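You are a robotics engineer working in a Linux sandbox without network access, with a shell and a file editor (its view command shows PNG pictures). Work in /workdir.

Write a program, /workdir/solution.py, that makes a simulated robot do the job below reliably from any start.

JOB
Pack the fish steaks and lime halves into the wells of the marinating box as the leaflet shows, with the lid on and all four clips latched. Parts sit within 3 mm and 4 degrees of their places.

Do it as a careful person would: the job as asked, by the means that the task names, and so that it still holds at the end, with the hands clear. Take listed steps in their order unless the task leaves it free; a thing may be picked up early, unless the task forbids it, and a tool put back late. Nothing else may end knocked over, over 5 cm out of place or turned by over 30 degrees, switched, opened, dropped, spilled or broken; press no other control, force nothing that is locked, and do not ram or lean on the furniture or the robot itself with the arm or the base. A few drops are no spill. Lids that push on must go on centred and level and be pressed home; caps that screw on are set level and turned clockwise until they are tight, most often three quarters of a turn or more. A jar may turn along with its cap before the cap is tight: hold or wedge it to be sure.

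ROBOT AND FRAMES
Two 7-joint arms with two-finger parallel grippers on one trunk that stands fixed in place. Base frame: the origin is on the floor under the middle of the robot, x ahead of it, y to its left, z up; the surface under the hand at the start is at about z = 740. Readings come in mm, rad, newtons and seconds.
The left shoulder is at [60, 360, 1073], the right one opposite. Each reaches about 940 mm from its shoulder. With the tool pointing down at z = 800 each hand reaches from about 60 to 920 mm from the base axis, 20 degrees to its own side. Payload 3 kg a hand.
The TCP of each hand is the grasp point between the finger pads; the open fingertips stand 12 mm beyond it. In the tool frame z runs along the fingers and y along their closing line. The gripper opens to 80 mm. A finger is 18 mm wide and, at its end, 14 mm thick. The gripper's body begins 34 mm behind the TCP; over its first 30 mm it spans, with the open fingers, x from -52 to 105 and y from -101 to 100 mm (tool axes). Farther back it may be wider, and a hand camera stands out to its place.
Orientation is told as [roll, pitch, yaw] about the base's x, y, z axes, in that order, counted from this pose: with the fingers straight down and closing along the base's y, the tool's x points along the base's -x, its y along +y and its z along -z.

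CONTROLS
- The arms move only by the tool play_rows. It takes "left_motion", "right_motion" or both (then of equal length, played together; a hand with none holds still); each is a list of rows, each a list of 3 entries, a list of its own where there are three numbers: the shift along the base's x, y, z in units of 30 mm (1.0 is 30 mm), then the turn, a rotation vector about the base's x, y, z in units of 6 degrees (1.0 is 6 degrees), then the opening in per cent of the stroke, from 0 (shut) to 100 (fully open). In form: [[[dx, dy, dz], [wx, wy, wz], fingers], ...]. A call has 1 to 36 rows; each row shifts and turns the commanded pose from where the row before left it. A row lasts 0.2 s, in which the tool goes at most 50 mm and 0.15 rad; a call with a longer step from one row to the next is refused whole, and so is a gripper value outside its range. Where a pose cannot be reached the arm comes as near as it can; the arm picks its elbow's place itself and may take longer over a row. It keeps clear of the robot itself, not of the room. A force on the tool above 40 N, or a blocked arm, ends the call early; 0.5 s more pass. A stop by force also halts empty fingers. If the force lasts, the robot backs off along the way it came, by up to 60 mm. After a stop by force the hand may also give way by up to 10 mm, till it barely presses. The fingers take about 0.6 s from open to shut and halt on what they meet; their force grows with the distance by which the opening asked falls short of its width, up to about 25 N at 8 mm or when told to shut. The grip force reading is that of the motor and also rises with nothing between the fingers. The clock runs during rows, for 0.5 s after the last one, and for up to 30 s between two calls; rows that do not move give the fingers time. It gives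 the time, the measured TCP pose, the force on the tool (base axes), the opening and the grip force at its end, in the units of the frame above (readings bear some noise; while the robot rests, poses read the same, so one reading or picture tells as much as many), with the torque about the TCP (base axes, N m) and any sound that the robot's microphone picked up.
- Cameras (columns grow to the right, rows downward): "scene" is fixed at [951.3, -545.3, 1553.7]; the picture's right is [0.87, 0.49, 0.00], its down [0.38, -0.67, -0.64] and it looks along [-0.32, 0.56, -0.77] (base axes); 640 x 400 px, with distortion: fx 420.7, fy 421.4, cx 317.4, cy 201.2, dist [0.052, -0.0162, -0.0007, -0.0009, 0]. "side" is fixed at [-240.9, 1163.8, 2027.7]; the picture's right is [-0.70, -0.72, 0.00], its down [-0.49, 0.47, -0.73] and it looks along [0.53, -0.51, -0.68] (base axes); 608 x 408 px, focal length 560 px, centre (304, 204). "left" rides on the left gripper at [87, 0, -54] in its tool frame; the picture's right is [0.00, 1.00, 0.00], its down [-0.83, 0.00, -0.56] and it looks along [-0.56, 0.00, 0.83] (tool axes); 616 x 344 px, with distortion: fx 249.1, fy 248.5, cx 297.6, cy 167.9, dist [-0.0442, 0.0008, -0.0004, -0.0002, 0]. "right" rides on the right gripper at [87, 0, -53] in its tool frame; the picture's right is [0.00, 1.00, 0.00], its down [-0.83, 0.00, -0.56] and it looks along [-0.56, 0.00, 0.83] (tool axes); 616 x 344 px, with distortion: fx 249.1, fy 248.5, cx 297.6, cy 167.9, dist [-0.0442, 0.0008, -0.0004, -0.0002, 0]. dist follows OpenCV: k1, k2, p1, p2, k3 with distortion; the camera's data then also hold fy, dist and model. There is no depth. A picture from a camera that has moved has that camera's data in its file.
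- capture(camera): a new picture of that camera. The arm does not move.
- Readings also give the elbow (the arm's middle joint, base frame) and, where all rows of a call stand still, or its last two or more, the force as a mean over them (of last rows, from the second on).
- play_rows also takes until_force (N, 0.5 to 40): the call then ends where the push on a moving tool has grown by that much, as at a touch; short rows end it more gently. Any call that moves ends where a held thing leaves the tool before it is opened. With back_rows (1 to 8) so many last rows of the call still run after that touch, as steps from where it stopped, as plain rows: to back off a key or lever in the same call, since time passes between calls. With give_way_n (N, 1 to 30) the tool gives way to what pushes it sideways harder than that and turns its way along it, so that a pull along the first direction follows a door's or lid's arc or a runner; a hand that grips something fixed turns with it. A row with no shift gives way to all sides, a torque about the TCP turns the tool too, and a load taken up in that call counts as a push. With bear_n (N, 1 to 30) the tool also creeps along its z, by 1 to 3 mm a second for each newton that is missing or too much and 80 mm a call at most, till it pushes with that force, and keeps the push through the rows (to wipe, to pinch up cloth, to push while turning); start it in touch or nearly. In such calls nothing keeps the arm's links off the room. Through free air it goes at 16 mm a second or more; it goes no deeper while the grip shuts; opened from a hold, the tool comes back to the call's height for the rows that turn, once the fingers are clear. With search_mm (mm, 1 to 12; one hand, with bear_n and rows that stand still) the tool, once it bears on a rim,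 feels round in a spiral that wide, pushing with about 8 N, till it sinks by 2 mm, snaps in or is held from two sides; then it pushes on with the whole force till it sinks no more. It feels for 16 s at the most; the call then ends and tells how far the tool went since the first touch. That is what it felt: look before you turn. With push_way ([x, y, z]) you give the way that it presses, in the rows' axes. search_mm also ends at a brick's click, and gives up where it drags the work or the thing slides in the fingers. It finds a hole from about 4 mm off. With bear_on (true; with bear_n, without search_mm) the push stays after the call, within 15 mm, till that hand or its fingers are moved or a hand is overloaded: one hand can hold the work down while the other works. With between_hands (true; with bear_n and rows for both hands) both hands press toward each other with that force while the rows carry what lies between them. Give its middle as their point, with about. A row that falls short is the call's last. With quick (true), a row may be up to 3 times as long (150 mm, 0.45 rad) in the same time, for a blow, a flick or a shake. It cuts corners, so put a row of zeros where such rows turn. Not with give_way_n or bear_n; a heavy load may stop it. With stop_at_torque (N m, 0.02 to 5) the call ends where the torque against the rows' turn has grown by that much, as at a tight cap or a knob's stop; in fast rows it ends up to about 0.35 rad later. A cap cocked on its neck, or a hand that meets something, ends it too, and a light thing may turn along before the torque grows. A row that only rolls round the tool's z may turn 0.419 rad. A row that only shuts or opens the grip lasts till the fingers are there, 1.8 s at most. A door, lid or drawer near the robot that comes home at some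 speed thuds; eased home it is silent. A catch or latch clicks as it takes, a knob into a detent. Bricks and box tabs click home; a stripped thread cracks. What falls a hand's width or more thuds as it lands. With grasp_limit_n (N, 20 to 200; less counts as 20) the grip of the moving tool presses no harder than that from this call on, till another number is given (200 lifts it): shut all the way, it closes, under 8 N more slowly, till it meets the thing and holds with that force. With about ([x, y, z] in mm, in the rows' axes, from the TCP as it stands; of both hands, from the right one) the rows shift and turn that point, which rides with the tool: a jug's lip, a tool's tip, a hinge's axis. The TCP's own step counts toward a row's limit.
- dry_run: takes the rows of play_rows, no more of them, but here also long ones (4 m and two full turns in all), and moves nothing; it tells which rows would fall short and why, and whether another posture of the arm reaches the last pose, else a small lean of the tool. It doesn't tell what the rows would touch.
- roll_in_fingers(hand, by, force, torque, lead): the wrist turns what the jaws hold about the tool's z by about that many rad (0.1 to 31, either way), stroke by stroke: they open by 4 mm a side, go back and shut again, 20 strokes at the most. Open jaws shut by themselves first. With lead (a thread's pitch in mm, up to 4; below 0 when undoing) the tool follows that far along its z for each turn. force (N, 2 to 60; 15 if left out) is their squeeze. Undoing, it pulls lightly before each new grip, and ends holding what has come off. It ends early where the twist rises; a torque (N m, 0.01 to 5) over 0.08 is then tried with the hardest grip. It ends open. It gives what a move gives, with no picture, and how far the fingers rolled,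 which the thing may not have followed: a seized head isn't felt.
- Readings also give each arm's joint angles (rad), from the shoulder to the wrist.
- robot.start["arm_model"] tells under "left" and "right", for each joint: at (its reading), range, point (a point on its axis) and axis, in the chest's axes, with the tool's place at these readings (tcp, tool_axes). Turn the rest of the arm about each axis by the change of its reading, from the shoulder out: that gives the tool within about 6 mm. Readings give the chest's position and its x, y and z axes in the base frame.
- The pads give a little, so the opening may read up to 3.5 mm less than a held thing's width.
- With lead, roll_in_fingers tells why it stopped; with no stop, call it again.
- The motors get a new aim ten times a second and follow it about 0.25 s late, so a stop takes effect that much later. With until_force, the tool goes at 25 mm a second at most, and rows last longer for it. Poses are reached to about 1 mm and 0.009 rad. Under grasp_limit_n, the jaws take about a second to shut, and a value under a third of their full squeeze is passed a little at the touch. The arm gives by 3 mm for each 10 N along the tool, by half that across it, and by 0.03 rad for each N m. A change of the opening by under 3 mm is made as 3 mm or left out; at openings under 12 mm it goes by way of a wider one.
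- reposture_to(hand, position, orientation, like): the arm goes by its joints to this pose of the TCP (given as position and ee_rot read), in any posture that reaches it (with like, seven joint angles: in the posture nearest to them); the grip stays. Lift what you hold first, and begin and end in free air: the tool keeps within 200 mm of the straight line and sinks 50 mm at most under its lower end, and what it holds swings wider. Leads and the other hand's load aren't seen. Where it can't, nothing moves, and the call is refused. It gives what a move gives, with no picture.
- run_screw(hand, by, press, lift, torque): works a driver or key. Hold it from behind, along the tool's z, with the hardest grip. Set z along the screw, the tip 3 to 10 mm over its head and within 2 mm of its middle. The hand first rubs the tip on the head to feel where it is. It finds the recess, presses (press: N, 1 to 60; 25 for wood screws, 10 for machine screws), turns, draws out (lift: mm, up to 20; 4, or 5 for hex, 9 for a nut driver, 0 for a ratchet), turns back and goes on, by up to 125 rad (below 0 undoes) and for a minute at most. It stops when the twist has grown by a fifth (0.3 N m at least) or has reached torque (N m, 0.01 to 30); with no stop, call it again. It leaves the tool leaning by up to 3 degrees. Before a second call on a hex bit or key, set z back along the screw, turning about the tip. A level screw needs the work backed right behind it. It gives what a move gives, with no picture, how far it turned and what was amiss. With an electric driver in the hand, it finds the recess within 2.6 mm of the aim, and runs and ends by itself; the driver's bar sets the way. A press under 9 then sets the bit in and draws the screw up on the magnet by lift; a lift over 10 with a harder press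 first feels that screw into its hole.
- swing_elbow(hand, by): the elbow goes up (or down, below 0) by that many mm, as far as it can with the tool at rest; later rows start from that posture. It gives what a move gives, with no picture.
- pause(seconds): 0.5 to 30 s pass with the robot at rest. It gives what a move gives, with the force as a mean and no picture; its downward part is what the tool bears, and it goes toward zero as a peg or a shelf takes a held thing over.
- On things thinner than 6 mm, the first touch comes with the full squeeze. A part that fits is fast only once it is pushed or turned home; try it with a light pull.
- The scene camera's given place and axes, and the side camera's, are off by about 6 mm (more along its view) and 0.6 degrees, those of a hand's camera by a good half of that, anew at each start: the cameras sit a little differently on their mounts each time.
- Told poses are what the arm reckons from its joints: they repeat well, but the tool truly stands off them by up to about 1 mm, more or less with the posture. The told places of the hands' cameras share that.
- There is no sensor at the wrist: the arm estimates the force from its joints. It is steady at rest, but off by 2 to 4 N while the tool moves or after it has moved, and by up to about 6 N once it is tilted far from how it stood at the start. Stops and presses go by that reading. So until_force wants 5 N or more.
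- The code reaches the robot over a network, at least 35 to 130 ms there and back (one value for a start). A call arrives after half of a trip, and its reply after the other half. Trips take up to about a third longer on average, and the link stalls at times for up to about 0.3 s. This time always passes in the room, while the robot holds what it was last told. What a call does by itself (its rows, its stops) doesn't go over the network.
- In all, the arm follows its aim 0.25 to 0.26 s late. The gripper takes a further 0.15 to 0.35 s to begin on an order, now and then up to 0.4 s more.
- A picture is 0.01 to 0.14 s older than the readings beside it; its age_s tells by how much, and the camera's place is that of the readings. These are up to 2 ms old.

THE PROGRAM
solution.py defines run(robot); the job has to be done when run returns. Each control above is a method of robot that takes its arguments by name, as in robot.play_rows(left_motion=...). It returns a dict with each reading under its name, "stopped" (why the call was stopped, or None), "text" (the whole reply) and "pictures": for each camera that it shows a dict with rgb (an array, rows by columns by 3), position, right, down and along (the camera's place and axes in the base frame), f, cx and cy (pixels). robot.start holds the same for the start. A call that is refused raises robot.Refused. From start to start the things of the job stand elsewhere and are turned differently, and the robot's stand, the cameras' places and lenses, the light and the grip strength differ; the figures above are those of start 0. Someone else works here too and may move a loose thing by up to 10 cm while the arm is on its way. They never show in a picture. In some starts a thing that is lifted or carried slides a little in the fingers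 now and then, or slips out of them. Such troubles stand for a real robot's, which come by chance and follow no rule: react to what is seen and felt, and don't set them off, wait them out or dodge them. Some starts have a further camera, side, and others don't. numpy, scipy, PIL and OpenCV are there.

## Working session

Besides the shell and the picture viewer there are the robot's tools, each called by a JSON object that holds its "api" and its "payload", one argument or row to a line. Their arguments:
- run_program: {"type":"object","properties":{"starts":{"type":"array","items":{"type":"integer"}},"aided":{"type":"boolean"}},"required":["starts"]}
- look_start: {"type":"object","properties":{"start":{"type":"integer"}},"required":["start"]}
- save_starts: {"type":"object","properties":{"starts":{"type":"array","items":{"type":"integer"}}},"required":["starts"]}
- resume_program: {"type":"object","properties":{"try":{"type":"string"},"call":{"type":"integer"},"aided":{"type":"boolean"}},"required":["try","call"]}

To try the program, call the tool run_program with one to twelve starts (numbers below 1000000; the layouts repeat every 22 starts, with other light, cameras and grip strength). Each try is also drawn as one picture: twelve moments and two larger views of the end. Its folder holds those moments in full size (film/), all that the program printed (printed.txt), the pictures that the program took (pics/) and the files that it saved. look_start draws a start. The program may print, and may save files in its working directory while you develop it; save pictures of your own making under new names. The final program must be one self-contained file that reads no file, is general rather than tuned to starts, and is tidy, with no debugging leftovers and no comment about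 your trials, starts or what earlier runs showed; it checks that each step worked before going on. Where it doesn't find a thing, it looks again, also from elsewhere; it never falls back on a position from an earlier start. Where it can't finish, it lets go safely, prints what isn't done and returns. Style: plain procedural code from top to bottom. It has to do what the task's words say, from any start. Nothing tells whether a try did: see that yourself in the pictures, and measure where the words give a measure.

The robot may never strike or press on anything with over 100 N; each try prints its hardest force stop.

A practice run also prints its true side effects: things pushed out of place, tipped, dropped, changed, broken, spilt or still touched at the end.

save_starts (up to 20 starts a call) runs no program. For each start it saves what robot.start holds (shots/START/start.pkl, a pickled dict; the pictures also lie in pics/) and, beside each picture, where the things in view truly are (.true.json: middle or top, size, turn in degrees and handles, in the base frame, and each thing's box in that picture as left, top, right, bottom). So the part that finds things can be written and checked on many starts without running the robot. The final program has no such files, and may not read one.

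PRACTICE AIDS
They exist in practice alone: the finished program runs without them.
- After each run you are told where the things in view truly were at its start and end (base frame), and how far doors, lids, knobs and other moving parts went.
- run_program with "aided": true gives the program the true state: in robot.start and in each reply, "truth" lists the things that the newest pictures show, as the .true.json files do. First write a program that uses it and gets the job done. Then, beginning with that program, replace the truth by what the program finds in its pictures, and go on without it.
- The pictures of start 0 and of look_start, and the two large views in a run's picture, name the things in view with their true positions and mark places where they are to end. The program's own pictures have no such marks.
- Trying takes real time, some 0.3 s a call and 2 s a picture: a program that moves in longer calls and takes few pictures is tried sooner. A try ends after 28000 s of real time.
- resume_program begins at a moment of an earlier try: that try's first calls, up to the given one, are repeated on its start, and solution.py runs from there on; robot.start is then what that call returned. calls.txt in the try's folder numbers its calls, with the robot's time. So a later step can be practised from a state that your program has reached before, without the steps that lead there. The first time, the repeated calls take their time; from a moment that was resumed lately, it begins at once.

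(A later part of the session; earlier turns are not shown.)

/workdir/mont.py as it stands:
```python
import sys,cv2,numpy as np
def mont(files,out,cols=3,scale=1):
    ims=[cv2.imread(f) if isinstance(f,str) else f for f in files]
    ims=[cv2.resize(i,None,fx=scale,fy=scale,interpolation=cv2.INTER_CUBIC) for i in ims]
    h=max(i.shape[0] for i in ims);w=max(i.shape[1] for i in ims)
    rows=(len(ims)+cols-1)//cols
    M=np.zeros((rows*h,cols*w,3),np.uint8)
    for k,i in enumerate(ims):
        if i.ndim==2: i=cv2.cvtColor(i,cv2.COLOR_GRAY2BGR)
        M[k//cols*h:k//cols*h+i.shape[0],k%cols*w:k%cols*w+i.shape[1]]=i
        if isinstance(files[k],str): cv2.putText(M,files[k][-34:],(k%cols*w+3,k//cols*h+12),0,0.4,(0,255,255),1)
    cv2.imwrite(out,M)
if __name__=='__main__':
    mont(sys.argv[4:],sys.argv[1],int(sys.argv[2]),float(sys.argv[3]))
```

View /workdir/tmp/m.png

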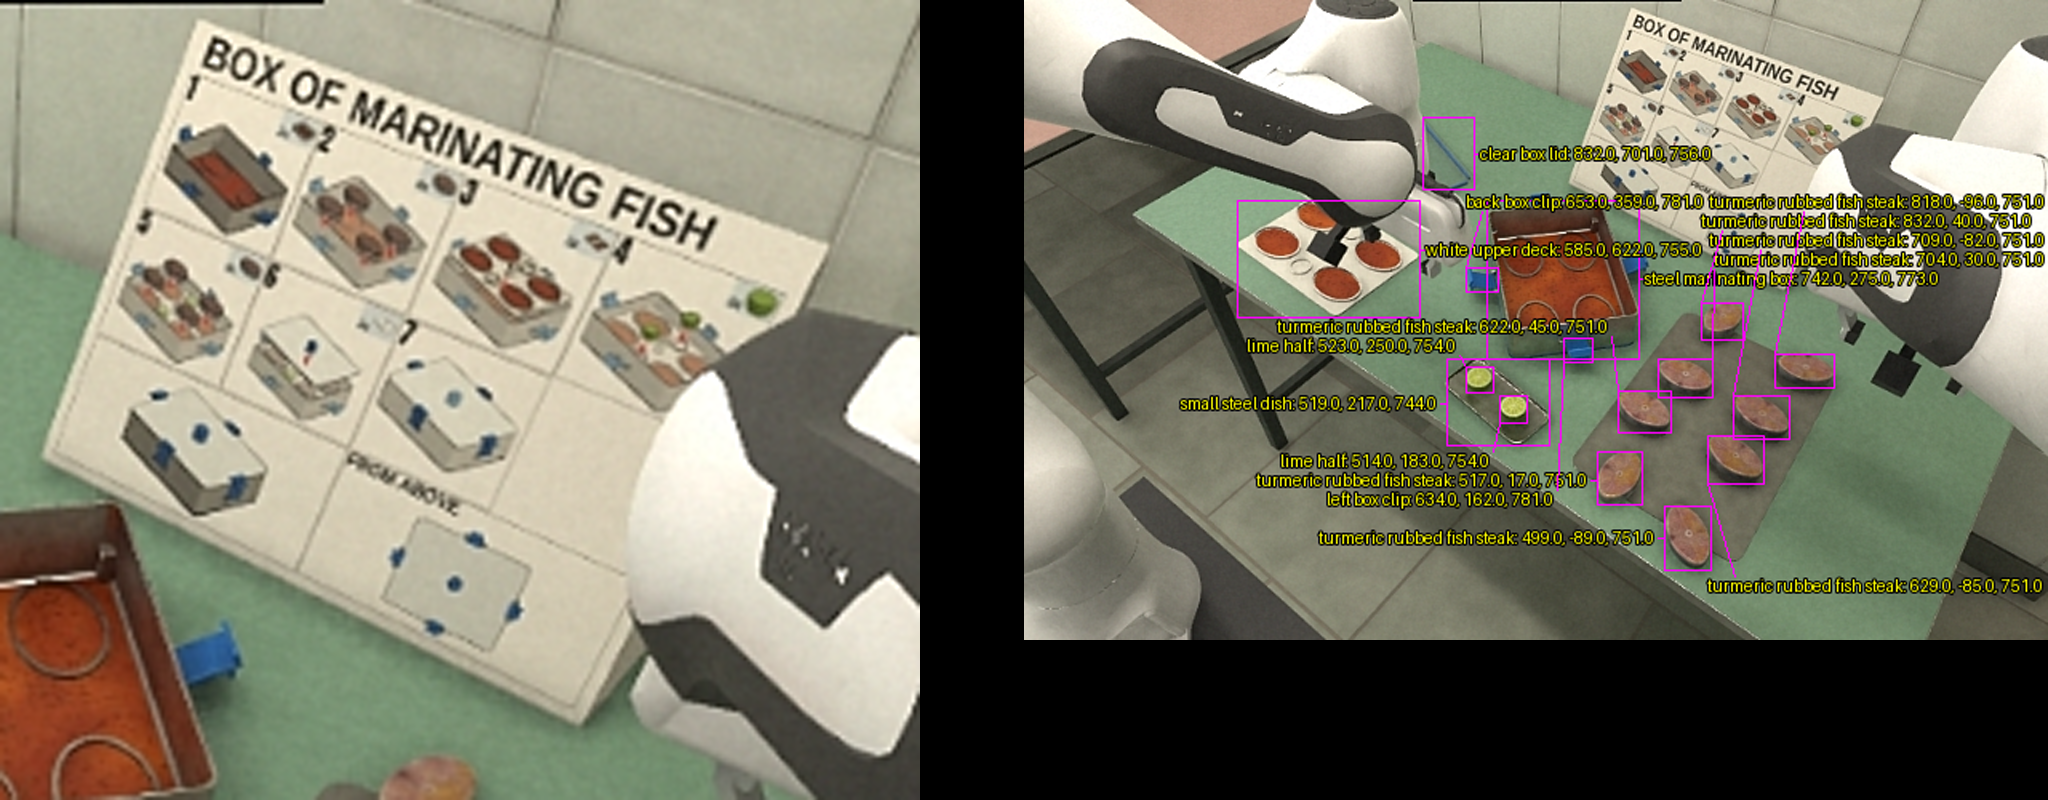

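```bash
cd /workdir; cat > exlib.py <<'E'
import numpy as np, cv2, pickle
from scipy.spatial.transform import Rotation as Rot
R0=np.diag([-1.,1.,-1.])
S={}
def note(r):
    S['r']=r; return r
def pose(h):
    r=S['r']
    return np.array(r[h+'_position'],float), Rot.from_euler('xyz',r[h+'_ee_rot']).as_matrix()@R0
def ori(yaw,pitch=0,roll=0):
    return Rot.from_euler('xyz',[roll,pitch,yaw],degrees=True).as_matrix()@R0
def init(robot):
    S['robot']=robot; note(robot.start)
    for h in('left','right'): S[h+'_open']=100 if robot.start[h+'_opening']>75 else 0
def move(h,p=None,R=None,op=None,step=45,astep=0.14,extra=0,**kw):
    p0,Ra=pose(h)
    if p is None:p=p0
    if R is None:R=Ra
    if op is not None:S[h+'_open']=op
    d=np.array(p,float)-p0; w=Rot.from_matrix(R@Ra.T).as_rotvec()
    n=int(max(1,np.ceil(np.linalg.norm(d)/step),np.ceil(np.linalg.norm(w)/astep)))
    rows=[[list(d/n/30),list(np.degrees(w)/n/6),S[h+'_open']]]*n+[[[0,0,0],[0,0,0],S[h+'_open']]]*extra
    while rows:
        r=note(S['robot'].play_rows(**{h+'_motion':rows[:36]},**kw)); rows=rows[36:]
        if r['stopped']: print('STOP',r['stopped']);break
    q,Rb=pose(h)
    print(h,'->',np.round(p,1),'at',q,'aerr',round(np.degrees(Rot.from_matrix(R@Rb.T).magnitude()),2),'F',r[h+'_ft_force'],'op',r[h+'_opening'],r[h+'_finger_force'],'t',r['t'])
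    return r
def snap(c,name):
    r=S['robot'].capture(camera=c)
    pic=r['pictures'][c]
    pickle.dump({'pic':pic,'truth':r.get('truth'),'r':{k:v for k,v in S['r'].items() if k!='pictures'}},open(name+'.pkl','wb'))
    return r
def camat(h,c,R,**kw):
    return move(h,np.array(c,float)-R@np.array([87,0,-54.]),R,**kw)
E
cat > ex1.py <<'E'
def run(robot):
    init(robot)
    print(robot.start['truth'])
    r=camat('left',[560,241,1000],ori(0,-25)); print(r['text'], r.keys(), r['pictures'].keys())
    r=snap('left','leaf0'); print(r['text'], r.keys())
    for k,y in enumerate((360,241,120)):
        camat('left',[640,y,1020],ori(0,-28)); snap('left','leaf%d'%(k+1))
    camat('left',[494,289,1040],ori(0,30));snap('left','box0')
    camat('left',[494,289,970],ori(27-90,34));snap('left','box1')
    camat('left',[420,289,930],ori(0,0));snap('left','box2')
    camat('left',[351,603,1000],ori(0,30));snap('left','deck0')
    camat('left',[351,603,920],ori(-22,34));snap('left','deck1')
    camat('left',[654,608,960],ori(0,34));snap('left','lid0')
    camat('left',[500,608,860],ori(0,0));snap('left','lid1')
    camat('right',[500,-100,1040],ori(0,34));snap('right','fish0')
    camat('right',[560,-56,880],ori(0,0));snap('right','fish1')
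E
cat exlib.py ex1.py > solution.py
```

```text
(no output)
```

{"api": "run_program", "payload": {
  "starts": [2],
  "aided": true
}}

```text
start 2: the program ran to its end; ended at 27 s after 26 calls; force stops 0; side effects: none; picture: runs/004_start2/film.png
truly, at the start (base frame, mm): steel marinating box middle [494.0, 289.0, 773.0], turned 27.0 degrees; white upper deck middle [351.0, 603.0, 755.0], turned -112.0 degrees; clear box lid middle [654.0, 608.0, 756.0], turned 1.0 degrees; turmeric rubbed fish steak middle [249.0, -4.0, 751.0], turned 93.0 degrees; turmeric rubbed fish steak middle [281.0, -181.0, 751.0], turned 89.0 degrees; turmeric rubbed fish steak middle [368.0, -99.0, 751.0], turned 107.0 degrees; turmeric rubbed fish steak middle [517.0, -248.0, 749.0], turned -73.0 degrees; turmeric rubbed fish steak middle [618.0, -56.0, 749.0], turned 52.0 degrees; turmeric rubbed fish steak middle [603.0, 88.0, 749.0], turned 23.0 degrees; turmeric rubbed fish steak middle [734.0, -103.0, 749.0], turned -71.0 degrees; turmeric rubbed fish steak middle [395.0, 91.0, 749.0], turned 166.0 degrees; lime half middle [259.0, 179.0, 754.0], turned -90.0 degrees; lime half middle [259.0, 111.0, 754.0], turned -90.0 degrees; right box clip middle [634.0, 360.0, 781.0], turned to 70.0 degrees (shut 0.0, open 70.0); leaflet middle [812.0, 241.0, 873.0], turned -90.0 degrees; front box clip middle [549.0, 180.0, 781.0], turned to 70.0 degrees (shut 0.0, open 70.0)
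truly, at the end (base frame, mm): steel marinating box middle [494.0, 289.0, 773.0], turned 27.0 degrees; white upper deck middle [351.0, 603.0, 755.0], turned -112.0 degrees; clear box lid middle [654.0, 608.0, 756.0], turned 1.0 degrees; turmeric rubbed fish steak middle [249.0, -4.0, 751.0], turned 93.0 degrees; turmeric rubbed fish steak middle [281.0, -181.0, 751.0], turned 89.0 degrees; turmeric rubbed fish steak middle [368.0, -99.0, 751.0], turned 107.0 degrees; turmeric rubbed fish steak middle [517.0, -248.0, 749.0], turned -73.0 degrees; turmeric rubbed fish steak middle [618.0, -56.0, 749.0], turned 52.0 degrees; turmeric rubbed fish steak middle [603.0, 88.0, 749.0], turned 23.0 degrees; turmeric rubbed fish steak middle [734.0, -103.0, 749.0], turned -71.0 degrees; turmeric rubbed fish steak middle [395.0, 91.0, 749.0], turned 166.0 degrees; lime half middle [259.0, 179.0, 754.0], turned -90.0 degrees; lime half middle [259.0, 111.0, 754.0], turned -90.0 degrees; right box clip middle [634.0, 360.0, 781.0], turned to 70.0 degrees (shut 0.0, open 70.0); steel fish board middle [404.0, -82.0, 741.0], turned -89.0 degrees; back box clip middle [439.0, 398.0, 781.0], turned to 70.0 degrees (shut 0.0, open 70.0)
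truly, parts that move: right box clip turns from 0 (shut) to 70 (open) degrees: 70 at the start, 70 to 70 on the way, 70 at the end; front box clip turns from 0 (shut) to 70 (open) degrees: 70 at the start, 70 to 70 on the way, 70 at the end; back box clip turns from 0 (shut) to 70 (open) degrees: 70 at the start, 70 to 70 on the way, 70 at the end; left box clip turns from 0 (shut) to 70 (open) degrees: 70 at the start, 70 to 70 on the way, 70 at the end
 [662.1 241.3 988.4] aerr 0.44 F [-0.5, 1.0, 0.5] op 80.1 0.2 t 1.4
t: 1.4
left_position: [662.1, 241.3, 988.4]
left_ee_rot: [0.005, -0.433, 0.003]
left_ft_force: [-0.5, 1.0, 0.5]
left_moment: [-0.1, 0.04, 0.05]
left_opening: 80.1
left_finger_force: 0.2
left_joint angles: [0.213, 0.159, -0.026, 2.248, -0.26, 0.321, 0.422]
left_elbow: [189.0, 334.0, 1372.0]
right_position: [585.5, -231.2, 1051.3]
right_ee_rot: [0.0, 0.0, 0.0]
right_ft_force: [0.4, 0.2, 0.0]
right_moment: [-0.06, -0.01, 0.01]
right_opening: 80.1
right_finger_force: 0.1
right_joint angles: [0.164, 0.0, 0.077, 2.121, 0.0, 1.019, 0.241]
right_elbow: [140.0, -339.8, 1388.9]
left joints allow a turn about the tool's z of: [4.538, -1.745]
chest position: [0.1, 0.1, 1073.0]
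chest axes: [[1.0, 0.0, 0.0], [0.0, 1.0, 0.0], [0.0, 0.0, 1.0]] dict_keys(['stopped', 'text', 't', 'left_position', 'left_ee_rot', 'left_ft_force', 'left_moment', 'left_opening', 'left_finger_force', 'left_joint angles', 'left_elbow', 'right_position', 'right_ee_rot', 'right_ft_force', 'right_moment', 'right_opening', 'right_finger_force', 'right_joint angles', 'right_elbow', "left joints allow a turn about the tool's z of", 'chest position', 'chest axes', 'truth', 'pictures']) dict_keys([])
taken dict_keys(['stopped', 'text', 'taken', 'truth', 'pictures'])
left -> [ 742.2  360.  1013.2] at [ 742.2  359.  1013.6] aerr 0.47 F [-0.6, 1.9, 0.8] op 80.1 0.0 t 2.8
left -> [ 742.2  241.  1013.2] at [ 742.1  243.7 1012.4] aerr 0.23 F [0.6, 0.1, 0.4] op 80.1 0.2 t 4.8
left -> [ 742.2  120.  1013.2] at [ 742.1  118.5 1013.7] aerr 0.23 F [-0.6, 1.9, 0.1] op 80.1 0.0 t 6.8
left -> [542.3 289.  949.7] at [542.2 288.9 949.4] aerr 0.29 F [1.5, -0.7, 1.8] op 80.1 0.0 t 9.4
left -> [513.  251.6 876.6] at [513.4 250.5 876.6] aerr 0.21 F [1.4, 0.7, 1.3] op 80.1 0.0 t 11.7
left -> [507. 289. 876.] at [506.3 290.7 875.5] aerr 0.33 F [0.8, 0.0, 0.2] op 80.1 0.1 t 14.2
left -> [399.3 603.  909.7] at [400.1 601.1 909.9] aerr 0.4 F [1.0, 0.0, 0.1] op 80.1 0.1 t 17.2
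left -> [389.9 587.3 826.6] at [389.5 587.  826.6] aerr 0.21 F [0.9, -0.1, 1.0] op 80.1 0.1 t 18.4
left -> [695.9 608.  866.6] at [696.1 608.  866. ] aerr 0.41 F [1.0, -1.0, 0.4] op 80.1 0.0 t 21.1
left -> [587. 608. 806.] at [587.2 608.4 807.1] aerr 0.59 F [1.1, 0.4, 0.9] op 80.1 0.0 t 23.1
right -> [ 541.9 -100.   946.6] at [ 541.7 -100.1  947.4] aerr 0.35 F [3.1, -3.3, 1.7] op 80.1 0.0 t 24.8
right -> [647. -56. 826.] at [647.8 -56.4 826.6] aerr 0.5 F [1.0, -2.0, 1.3] op 80.1 0.1 t 26.4
```

```bash
cd /workdir; ls runs/004_start2 runs/004_start2/pics; python3 mont.py tmp/m.png 2 1.6 $(ls runs/004_start2/pics/*left.png | sed -n 2,5p)
```

```text
runs/004_start2:
box0.pkl
box1.pkl
box2.pkl
calls.txt
deck0.pkl
deck1.pkl
film
film.png
fish0.pkl
fish1.pkl
leaf0.pkl
leaf1.pkl
leaf2.pkl
leaf3.pkl
lid0.pkl
lid1.pkl
pics
printed.txt
solution.py

runs/004_start2/pics:
000_left.json
000_left.png
000_right.json
000_right.png
000_scene.json
000_scene.png
000_side.json
000_side.png
002_left.json
002_left.png
004_left.json
004_left.png
006_left.json
006_left.png
009_left.json
009_left.png
011_left.json
011_left.png
013_left.json
013_left.png
016_left.json
016_left.png
018_left.json
018_left.png
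020_left.json
020_left.png
023_left.json
023_left.png
025_left.json
025_left.png
027_right.json
027_right.png
030_right.json
030_right.png
```

View /workdir/tmp/m.png

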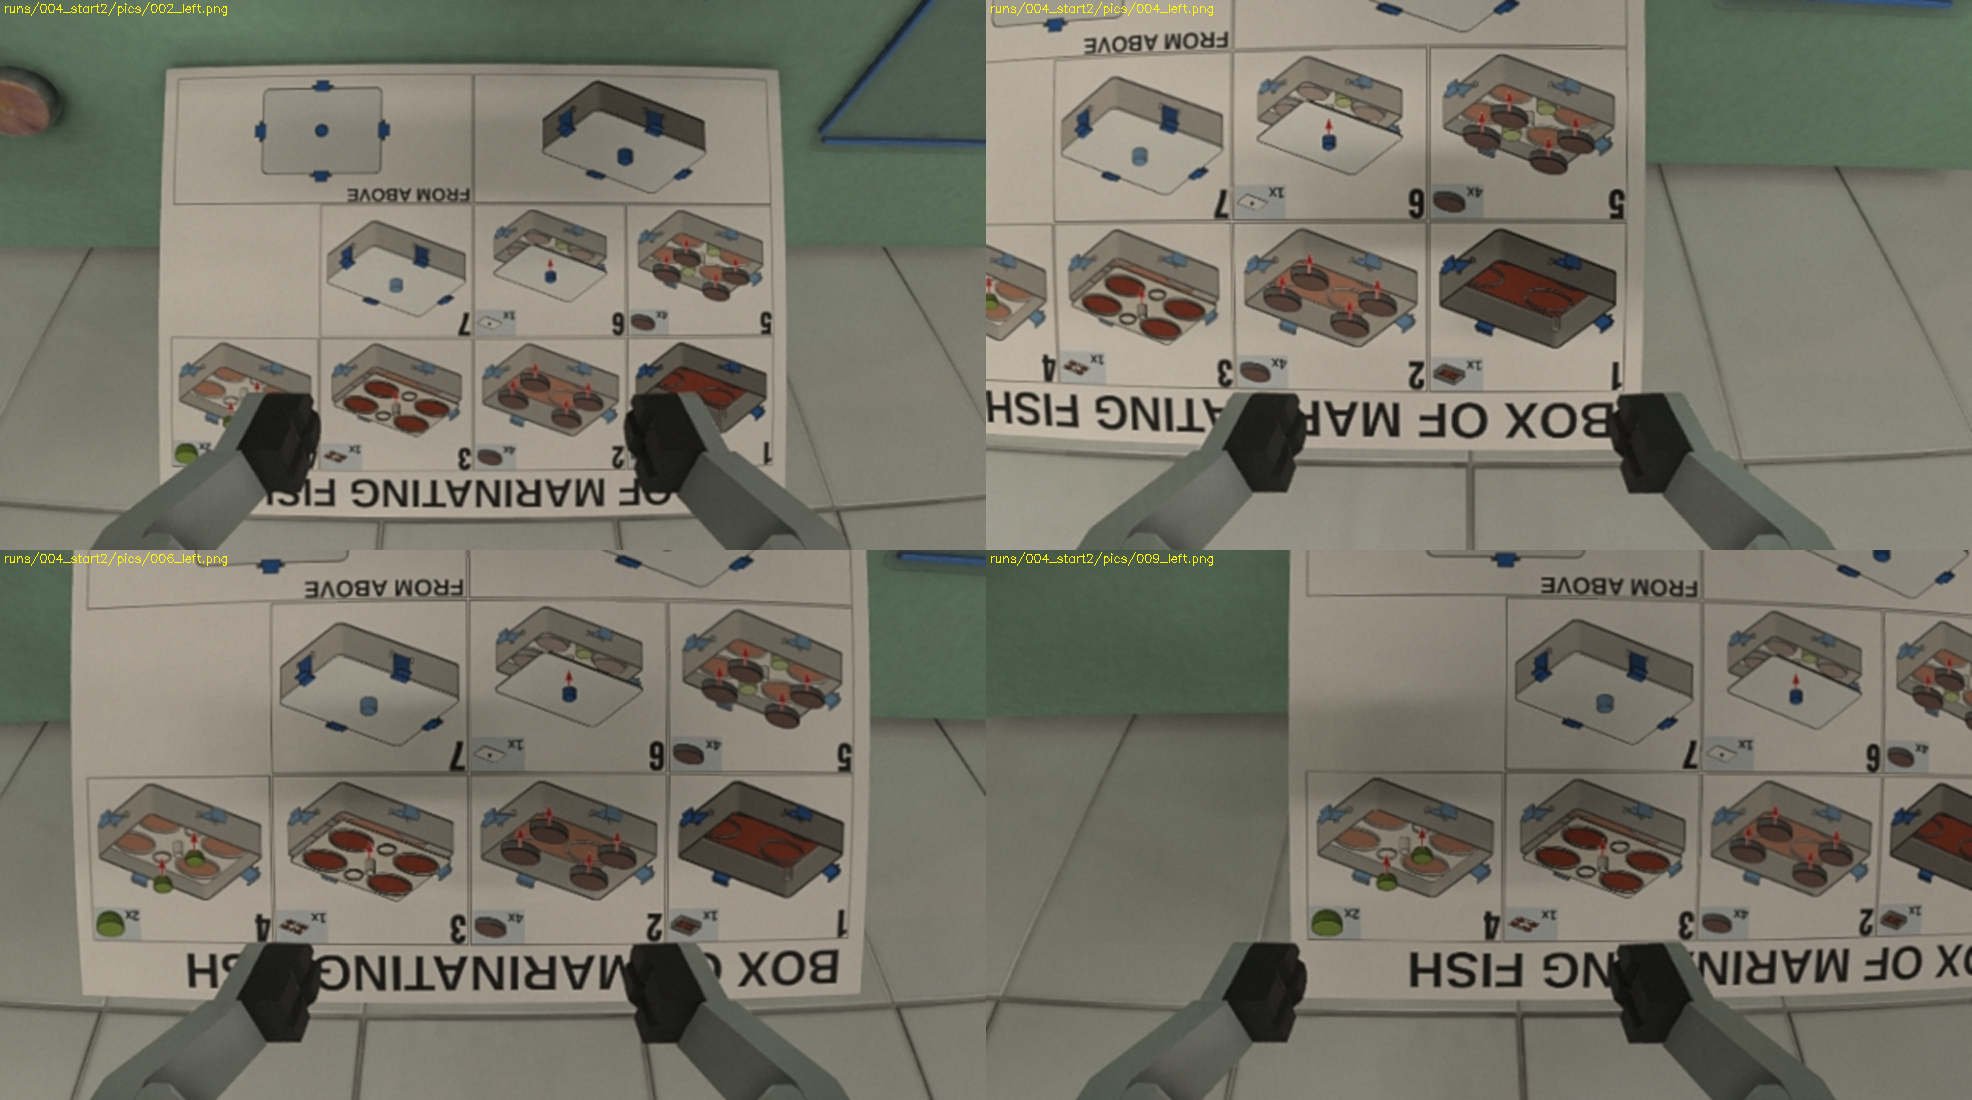

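```bash
cd /workdir; P=runs/004_start2/pics; python3 mont.py tmp/m.png 2 1.6 $P/011_left.png $P/013_left.png $P/016_left.png $P/020_left.png $P/023_left.png $P/025_left.png $P/027_right.png $P/030_right.png
```

```text
(no output)
```

View /workdir/tmp/m.png

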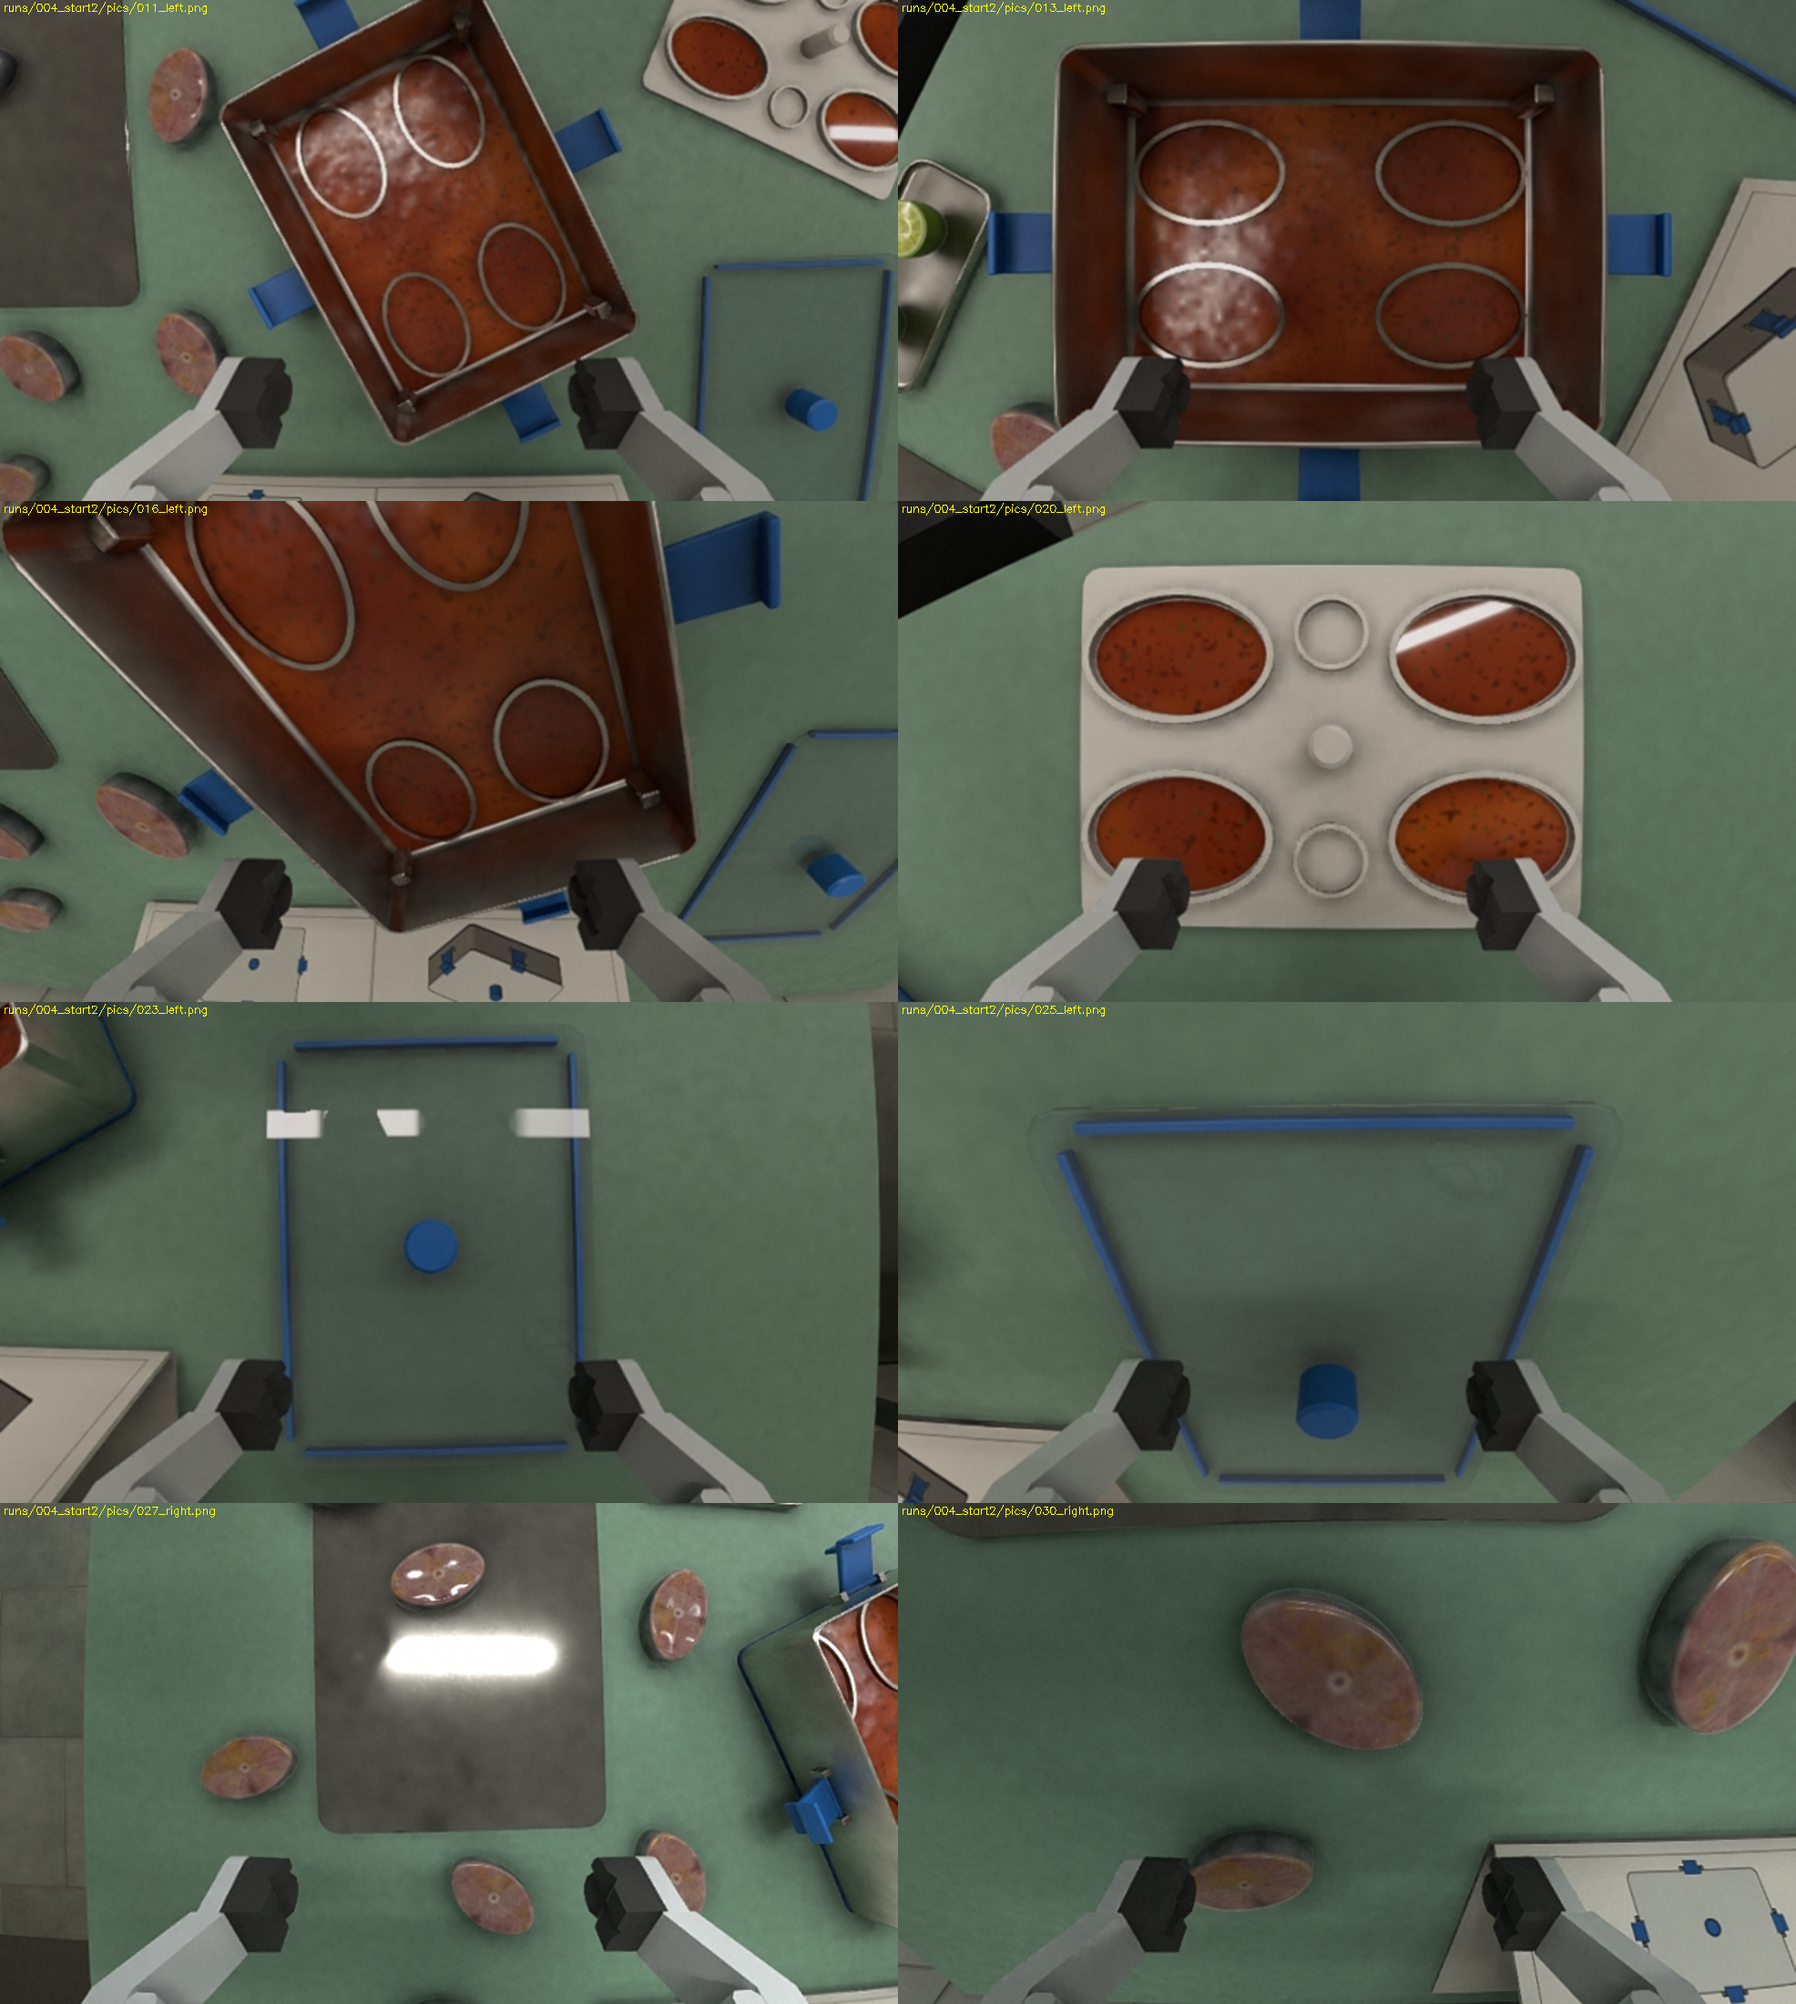

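```bash
cd /workdir; cat > vis.py <<'E'
import numpy as np, cv2, pickle, json
from scipy.spatial.transform import Rotation as Rot
def load(f):
    if f.endswith('.pkl'): return pickle.load(open(f,'rb'))['pic']
    p=json.load(open(f.replace('.png','.json'))); p={k:(np.array(v) if isinstance(v,list) else v) for k,v in p.items()}
    p['rgb']=cv2.imread(f)[:,:,::-1].copy(); return p
def project(pic,P,cal=None):
    A=np.array([pic['right'],pic['down'],pic['along']]); q=(np.asarray(P,float)-pic['position'])@A.T
    if cal is not None: q=(q-cal[:3])@Rot.from_rotvec(cal[3:]).as_matrix()
    x=q[...,0]/q[...,2];y=q[...,1]/q[...,2]
    k1,k2,p1,p2,k3=pic.get('dist',np.zeros(5)); r2=x*x+y*y; g=1+r2*(k1+r2*(k2+r2*k3))
    u=x*g+2*p1*x*y+p2*(r2+2*x*x); v=y*g+p1*(r2+2*y*y)+2*p2*x*y
    return np.stack([u*pic['f']+pic['cx'],v*pic.get('fy',pic['f'])+pic['cy']],-1)
def ortho(pic,c,yaw,z,w,h,s=3,cal=None,grid=10):
    X,Y=np.meshgrid(np.arange(-w*s,w*s+1)/s,-np.arange(-h*s,h*s+1)/s)
    a=np.radians(yaw)
    P=np.stack([c[0]+X*np.cos(a)-Y*np.sin(a),c[1]+X*np.sin(a)+Y*np.cos(a),0*X+z],-1)
    uv=project(pic,P,cal).astype(np.float32)
    im=cv2.remap(pic['rgb'][:,:,::-1].copy(),uv[...,0],uv[...,1],cv2.INTER_CUBIC)
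    if grid:
        for gx in range(-(w//grid)*grid,w+1,grid):
            for gy in range(-(h//grid)*grid,h+1,grid):
                cv2.circle(im,(int((gx+w)*s),int((h-gy)*s)),2 if gx%50==0 and gy%50==0 else 0,(0,255,255),-1)
    return im
E
python3 -c "
from vis import *; from mont import *
D='runs/004_start2/'
b0,b1,b2=[load(D+'box%d.pkl'%i) for i in range(3)]
print({k:v for k,v in b0.items() if k!='rgb'})
mont([ortho(b,(494,289),27,z,170,130,2) for z in (752,806) for b in (b0,b1,b2)],'tmp/m.png',3)
"
```

```text
{'position': array([ 492.7,  288.7, 1038.4]), 'right': array([0.0025, 1.    , 0.0011]), 'down': array([ 0.9972, -0.0026,  0.0754]), 'along': array([ 7.540e-02,  9.000e-04, -9.972e-01]), 'f': 249.1, 'cx': 297.6, 'cy': 167.9, 'fy': 248.5, 'dist': array([-0.0442,  0.0008, -0.0004, -0.0002,  0.    ]), 'model': 'radial', 'age_s': 0.042}
```

View /workdir/tmp/m.png

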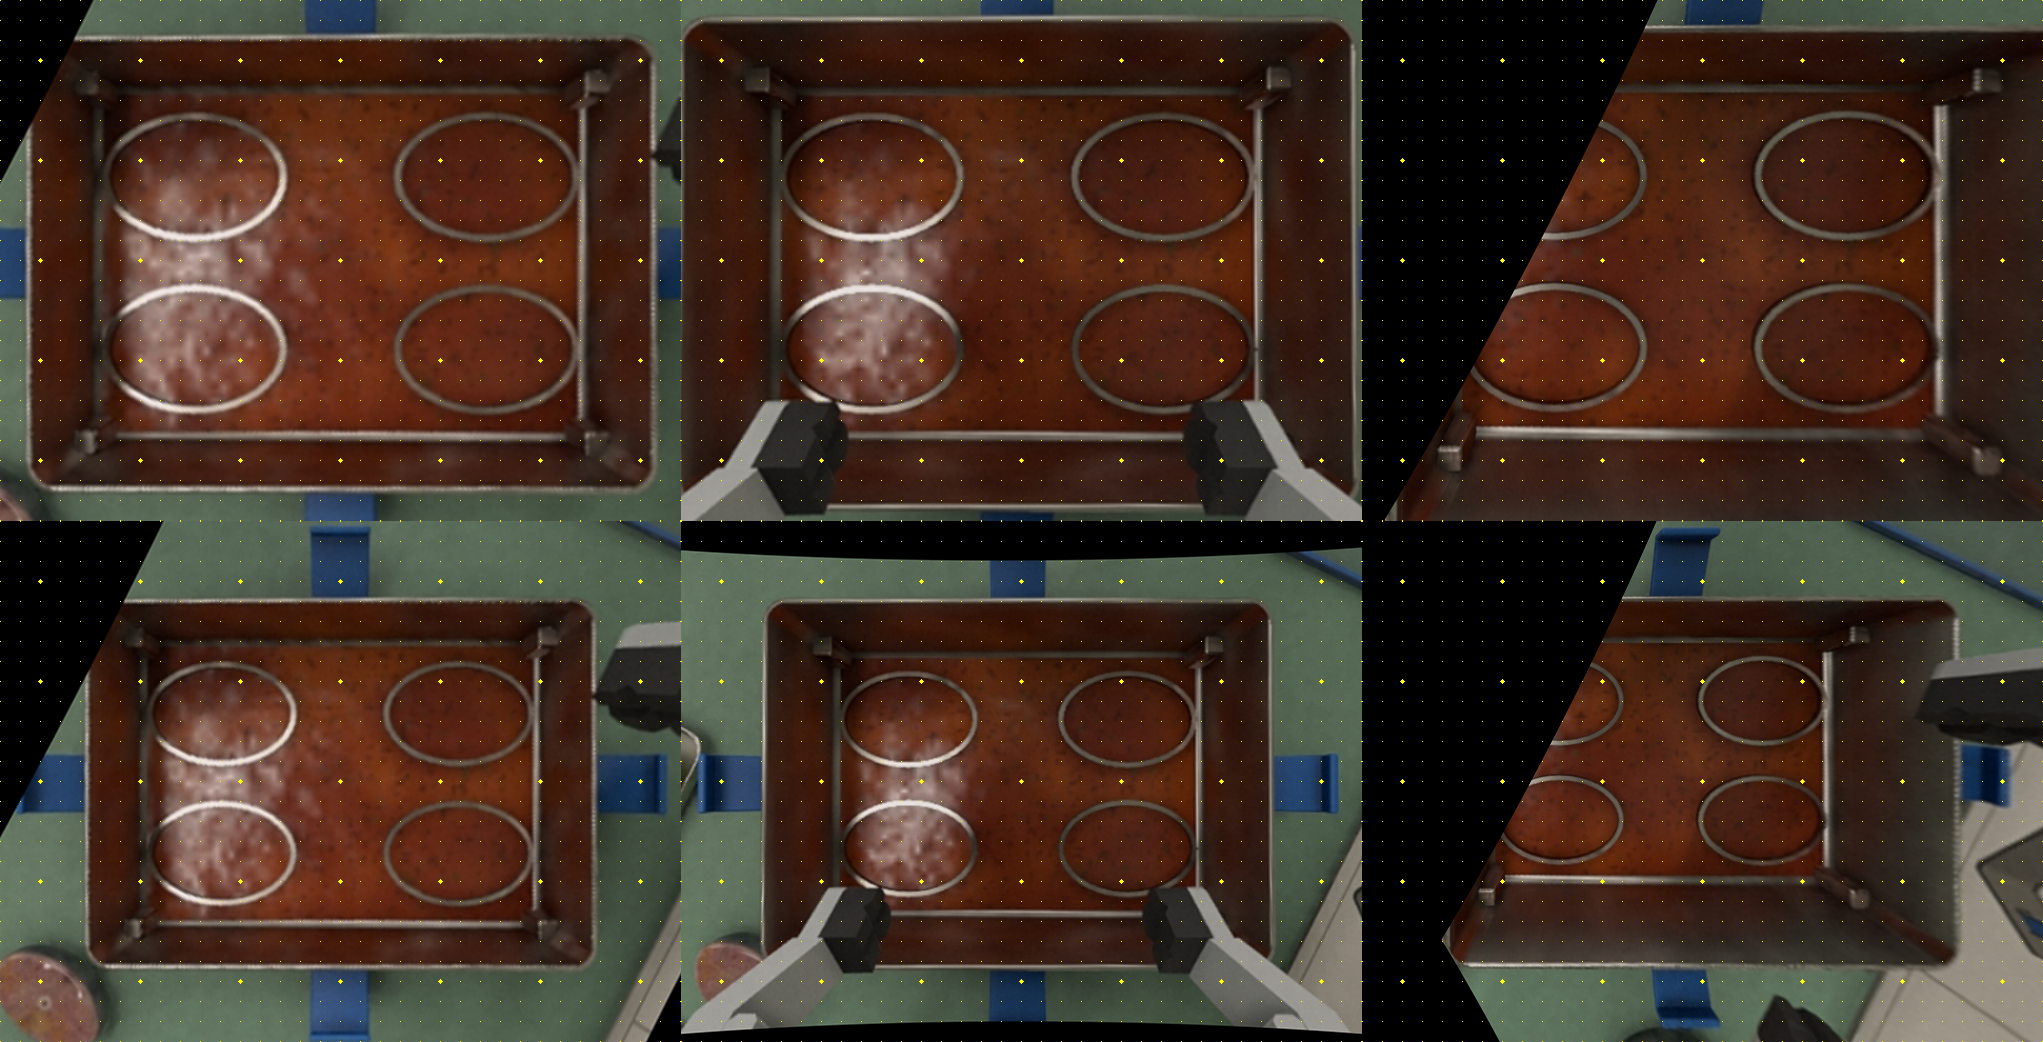

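```bash
cd /workdir; cat >> exlib.py <<'E'
def tru(r,name,near=None):
    L=[t for t in (r['truth']['things'] if isinstance(r['truth'],dict) else r['truth']) if name in t['name']]
    if near is not None: L.sort(key=lambda t:np.hypot(t['centre'][0]-near[0],t['centre'][1]-near[1]))
    return L[0] if L else None
def sh(t): return None if t is None else {k:t[k] for k in t if k in('name','centre','yaw','tilt','foot_top_z','now','size')}
def loc(c,yaw,x,y,z):
    a=np.radians(yaw); return np.array([c[0]+x*np.cos(a)-y*np.sin(a),c[1]+x*np.sin(a)+y*np.cos(a),z])
def fine(h,p,R,**kw):
    move(h,p,R,extra=2,**kw); return move(h,p,R,extra=2)
def grip(h,mm,n=5,**kw):
    S[h+'_open']=mm/0.8
    r=note(S['robot'].play_rows(**{h+'_motion':[[[0,0,0],[0,0,0],mm/0.8]]*n},**kw))
    print('grip',mm,r[h+'_opening'],r[h+'_finger_force'],r[h+'_position'],r[h+'_ft_force'],r['stopped'],[l for l in r['text'].split('\n') if 'sound' in l])
    return r
E
cat > ex2.py <<'E'
def run(robot):
    init(robot); h='left'
    B=(494,289);by=27
    for k,(s,yaw,w) in enumerate((((618,-56),52,(73,-43)),((603,88),23,(73,43)))):
        R=ori(yaw)
        move(h,[*s,900],R); fine(h,[*s,820],R); snap(h,'a%d'%k)
        fine(h,[*s,762],R,step=15); snap(h,'b%d'%k)
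        for mm in (52,48,45,42,0): grip(h,mm)
        move(h,[*s,880],R,step=20); r=snap(h,'c%d'%k); print(sh(tru(r,'steak',s)))
        R=ori(by); p=loc(B,by,*w,880)
        move(h,p,R); p[2]=830; fine(h,p,R); snap(h,'d%d'%k); 
        p[2]=795; fine(h,p,R,step=10); r=snap(h,'e%d'%k); print(sh(tru(r,'steak',p)))
        for z in (785,780,777,775,773,771,769,767):
            p[2]=z; r=move(h,p,R,extra=3); print(r['left_moment'],sh(tru(r,'steak',p)),sh(tru(r,'marinating')))
            if r['left_ft_force'][2]>8: break
        r=snap(h,'f%d'%k); print(sh(tru(r,'steak',p))); snap('side','side%d'%k);snap('scene','scene%d'%k)
        for mm in (52,56,60): r=grip(h,mm); print(sh(tru(r,'steak',p)),sh(tru(r,'marinating')))
        p[2]=850; move(h,p,R,step=10);r=snap(h,'g%d'%k); print(sh(tru(r,'steak',p)),sh(tru(r,'marinating')))
        p[2]=900; move(h,p,R,op=100)
E
cat exlib.py ex2.py > solution.py
```

```text
(no output)
```

{"api": "run_program", "payload": {
  "starts": [2],
  "aided": true
}}

```text
start 2: the program ran to its end; ended at 90 s after 70 calls; force stops 0; side effects: mb steak6 broken; picture: runs/005_start2/film.png
truly, at the start (base frame, mm): steel marinating box middle [494.0, 289.0, 773.0], turned 27.0 degrees; white upper deck middle [351.0, 603.0, 755.0], turned -112.0 degrees; clear box lid middle [654.0, 608.0, 756.0], turned 1.0 degrees; turmeric rubbed fish steak middle [249.0, -4.0, 751.0], turned 93.0 degrees; turmeric rubbed fish steak middle [281.0, -181.0, 751.0], turned 89.0 degrees; turmeric rubbed fish steak middle [368.0, -99.0, 751.0], turned 107.0 degrees; turmeric rubbed fish steak middle [517.0, -248.0, 749.0], turned -73.0 degrees; turmeric rubbed fish steak middle [618.0, -56.0, 749.0], turned 52.0 degrees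; turmeric rubbed fish steak middle [603.0, 88.0, 749.0], turned 23.0 degrees; turmeric rubbed fish steak middle [734.0, -103.0, 749.0], turned -71.0 degrees; turmeric rubbed fish steak middle [395.0, 91.0, 749.0], turned 166.0 degrees; lime half middle [259.0, 179.0, 754.0], turned -90.0 degrees; lime half middle [259.0, 111.0, 754.0], turned -90.0 degrees; right box clip middle [634.0, 360.0, 781.0], turned to 70.0 degrees (shut 0.0, open 70.0); leaflet middle [812.0, 241.0, 873.0], turned -90.0 degrees; front box clip middle [549.0, 180.0, 781.0], turned to 70.0 degrees (shut 0.0, open 70.0)
truly, at the end (base frame, mm): steel marinating box middle [497.0, 294.0, 773.0], turned 28.0 degrees; white upper deck middle [351.0, 603.0, 755.0], turned -112.0 degrees; clear box lid middle [654.0, 608.0, 756.0], turned 1.0 degrees; turmeric rubbed fish steak middle [249.0, -4.0, 751.0], turned 93.0 degrees; turmeric rubbed fish steak middle [281.0, -181.0, 751.0], turned 89.0 degrees; turmeric rubbed fish steak middle [368.0, -99.0, 751.0], turned 107.0 degrees; turmeric rubbed fish steak middle [517.0, -248.0, 749.0], turned -73.0 degrees; turmeric rubbed fish steak middle [581.0, 292.0, 755.0], turned 27.0 degrees; turmeric rubbed fish steak middle [539.0, 367.0, 755.0], turned 28.0 degrees; turmeric rubbed fish steak middle [734.0, -103.0, 749.0], turned -71.0 degrees; turmeric rubbed fish steak middle [395.0, 91.0, 749.0], turned 166.0 degrees; lime half middle [259.0, 179.0, 754.0], turned -90.0 degrees; lime half middle [259.0, 111.0, 754.0], turned -90.0 degrees; right box clip middle [635.0, 368.0, 781.0], turned to 70.0 degrees (shut 0.0, open 70.0); back box clip middle [439.0, 402.0, 781.0], turned to 70.0 degrees (shut 0.0, open 70.0); front box clip middle [554.0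, 187.0, 781.0], turned to 70.0 degrees (shut 0.0, open 70.0)
truly, parts that move: right box clip turns from 0 (shut) to 70 (open) degrees: 70 at the start, 70 to 70 on the way, 70 at the end; front box clip turns from 0 (shut) to 70 (open) degrees: 70 at the start, 70 to 70 on the way, 70 at the end; back box clip turns from 0 (shut) to 70 (open) degrees: 70 at the start, 70 to 70 on the way, 70 at the end
 0.18, 0.12] {'name': 'turmeric rubbed fish steak', 'centre': [541.0, 359.0, 775.0], 'size': [76.0, 48.0, 18.0], 'yaw': 27.0, 'tilt': 1, 'foot_top_z': [766.0, 785.0]} {'name': 'steel marinating box', 'centre': [498.0, 284.0, 773.0], 'size': [256.0, 186.0, 66.0], 'yaw': 25.0, 'tilt': 0, 'foot_top_z': [740.0, 806.0]}
left -> [539.5 360.5 780. ] at [540.8 358.3 787.4] aerr 1.16 F [-1.6, -10.5, 23.3] op 37.6 32.0 t 79.1
[1.02, 0.4, 0.26] {'name': 'turmeric rubbed fish steak', 'centre': [541.0, 359.0, 774.0], 'size': [76.0, 48.0, 18.0], 'yaw': 27.0, 'tilt': 1, 'foot_top_z': [765.0, 784.0]} {'name': 'steel marinating box', 'centre': [498.0, 284.0, 773.0], 'size': [256.0, 186.0, 66.0], 'yaw': 25.0, 'tilt': 0, 'foot_top_z': [740.0, 806.0]}
{'name': 'turmeric rubbed fish steak', 'centre': [541.0, 359.0, 774.0], 'size': [76.0, 48.0, 18.0], 'yaw': 27.0, 'tilt': 1, 'foot_top_z': [765.0, 784.0]}
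grip 52 51.0 0.0 [542.2, 356.7, 788.0] [3.1, -5.0, 1.6] None []
{'name': 'turmeric rubbed fish steak', 'centre': [542.0, 359.0, 755.0], 'size': [76.0, 48.0, 18.0], 'yaw': 27.0, 'tilt': 0, 'foot_top_z': [746.0, 764.0]} {'name': 'steel marinating box', 'centre': [498.0, 287.0, 773.0], 'size': [256.0, 186.0, 66.0], 'yaw': 26.0, 'tilt': 0, 'foot_top_z': [740.0, 806.0]}
grip 56 55.3 0.1 [542.8, 355.7, 788.4] [1.7, -2.5, 0.4] None []
{'name': 'turmeric rubbed fish steak', 'centre': [542.0, 360.0, 755.0], 'size': [76.0, 48.0, 18.0], 'yaw': 27.0, 'tilt': 0, 'foot_top_z': [746.0, 764.0]} {'name': 'steel marinating box', 'centre': [498.0, 288.0, 773.0], 'size': [256.0, 186.0, 66.0], 'yaw': 26.0, 'tilt': 0, 'foot_top_z': [740.0, 806.0]}
grip 60 59.5 0.1 [543.0, 354.7, 788.9] [3.3, -4.2, 0.5] None []
{'name': 'turmeric rubbed fish steak', 'centre': [542.0, 360.0, 755.0], 'size': [76.0, 48.0, 18.0], 'yaw': 27.0, 'tilt': 0, 'foot_top_z': [746.0, 764.0]} {'name': 'steel marinating box', 'centre': [498.0, 288.0, 773.0], 'size': [256.0, 186.0, 66.0], 'yaw': 26.0, 'tilt': 0, 'foot_top_z': [740.0, 806.0]}
left -> [539.5 360.5 850. ] at [534.8 367.  838.5] aerr 2.45 F [0.4, 0.1, 0.8] op 60.2 0.0 t 88.1
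{'name': 'turmeric rubbed fish steak', 'centre': [539.0, 367.0, 755.0], 'size': [76.0, 48.0, 18.0], 'yaw': 28.0, 'tilt': 0, 'foot_top_z': [746.0, 764.0]} {'name': 'steel marinating box', 'centre': [497.0, 294.0, 773.0], 'size': [256.0, 186.0, 66.0], 'yaw': 28.0, 'tilt': 0, 'foot_top_z': [740.0, 806.0]}
left -> [539.5 360.5 900. ] at [539.4 360.9 899.4] aerr 0.12 F [1.9, 0.3, 0.9] op 80.1 0.0 t 89.6
```

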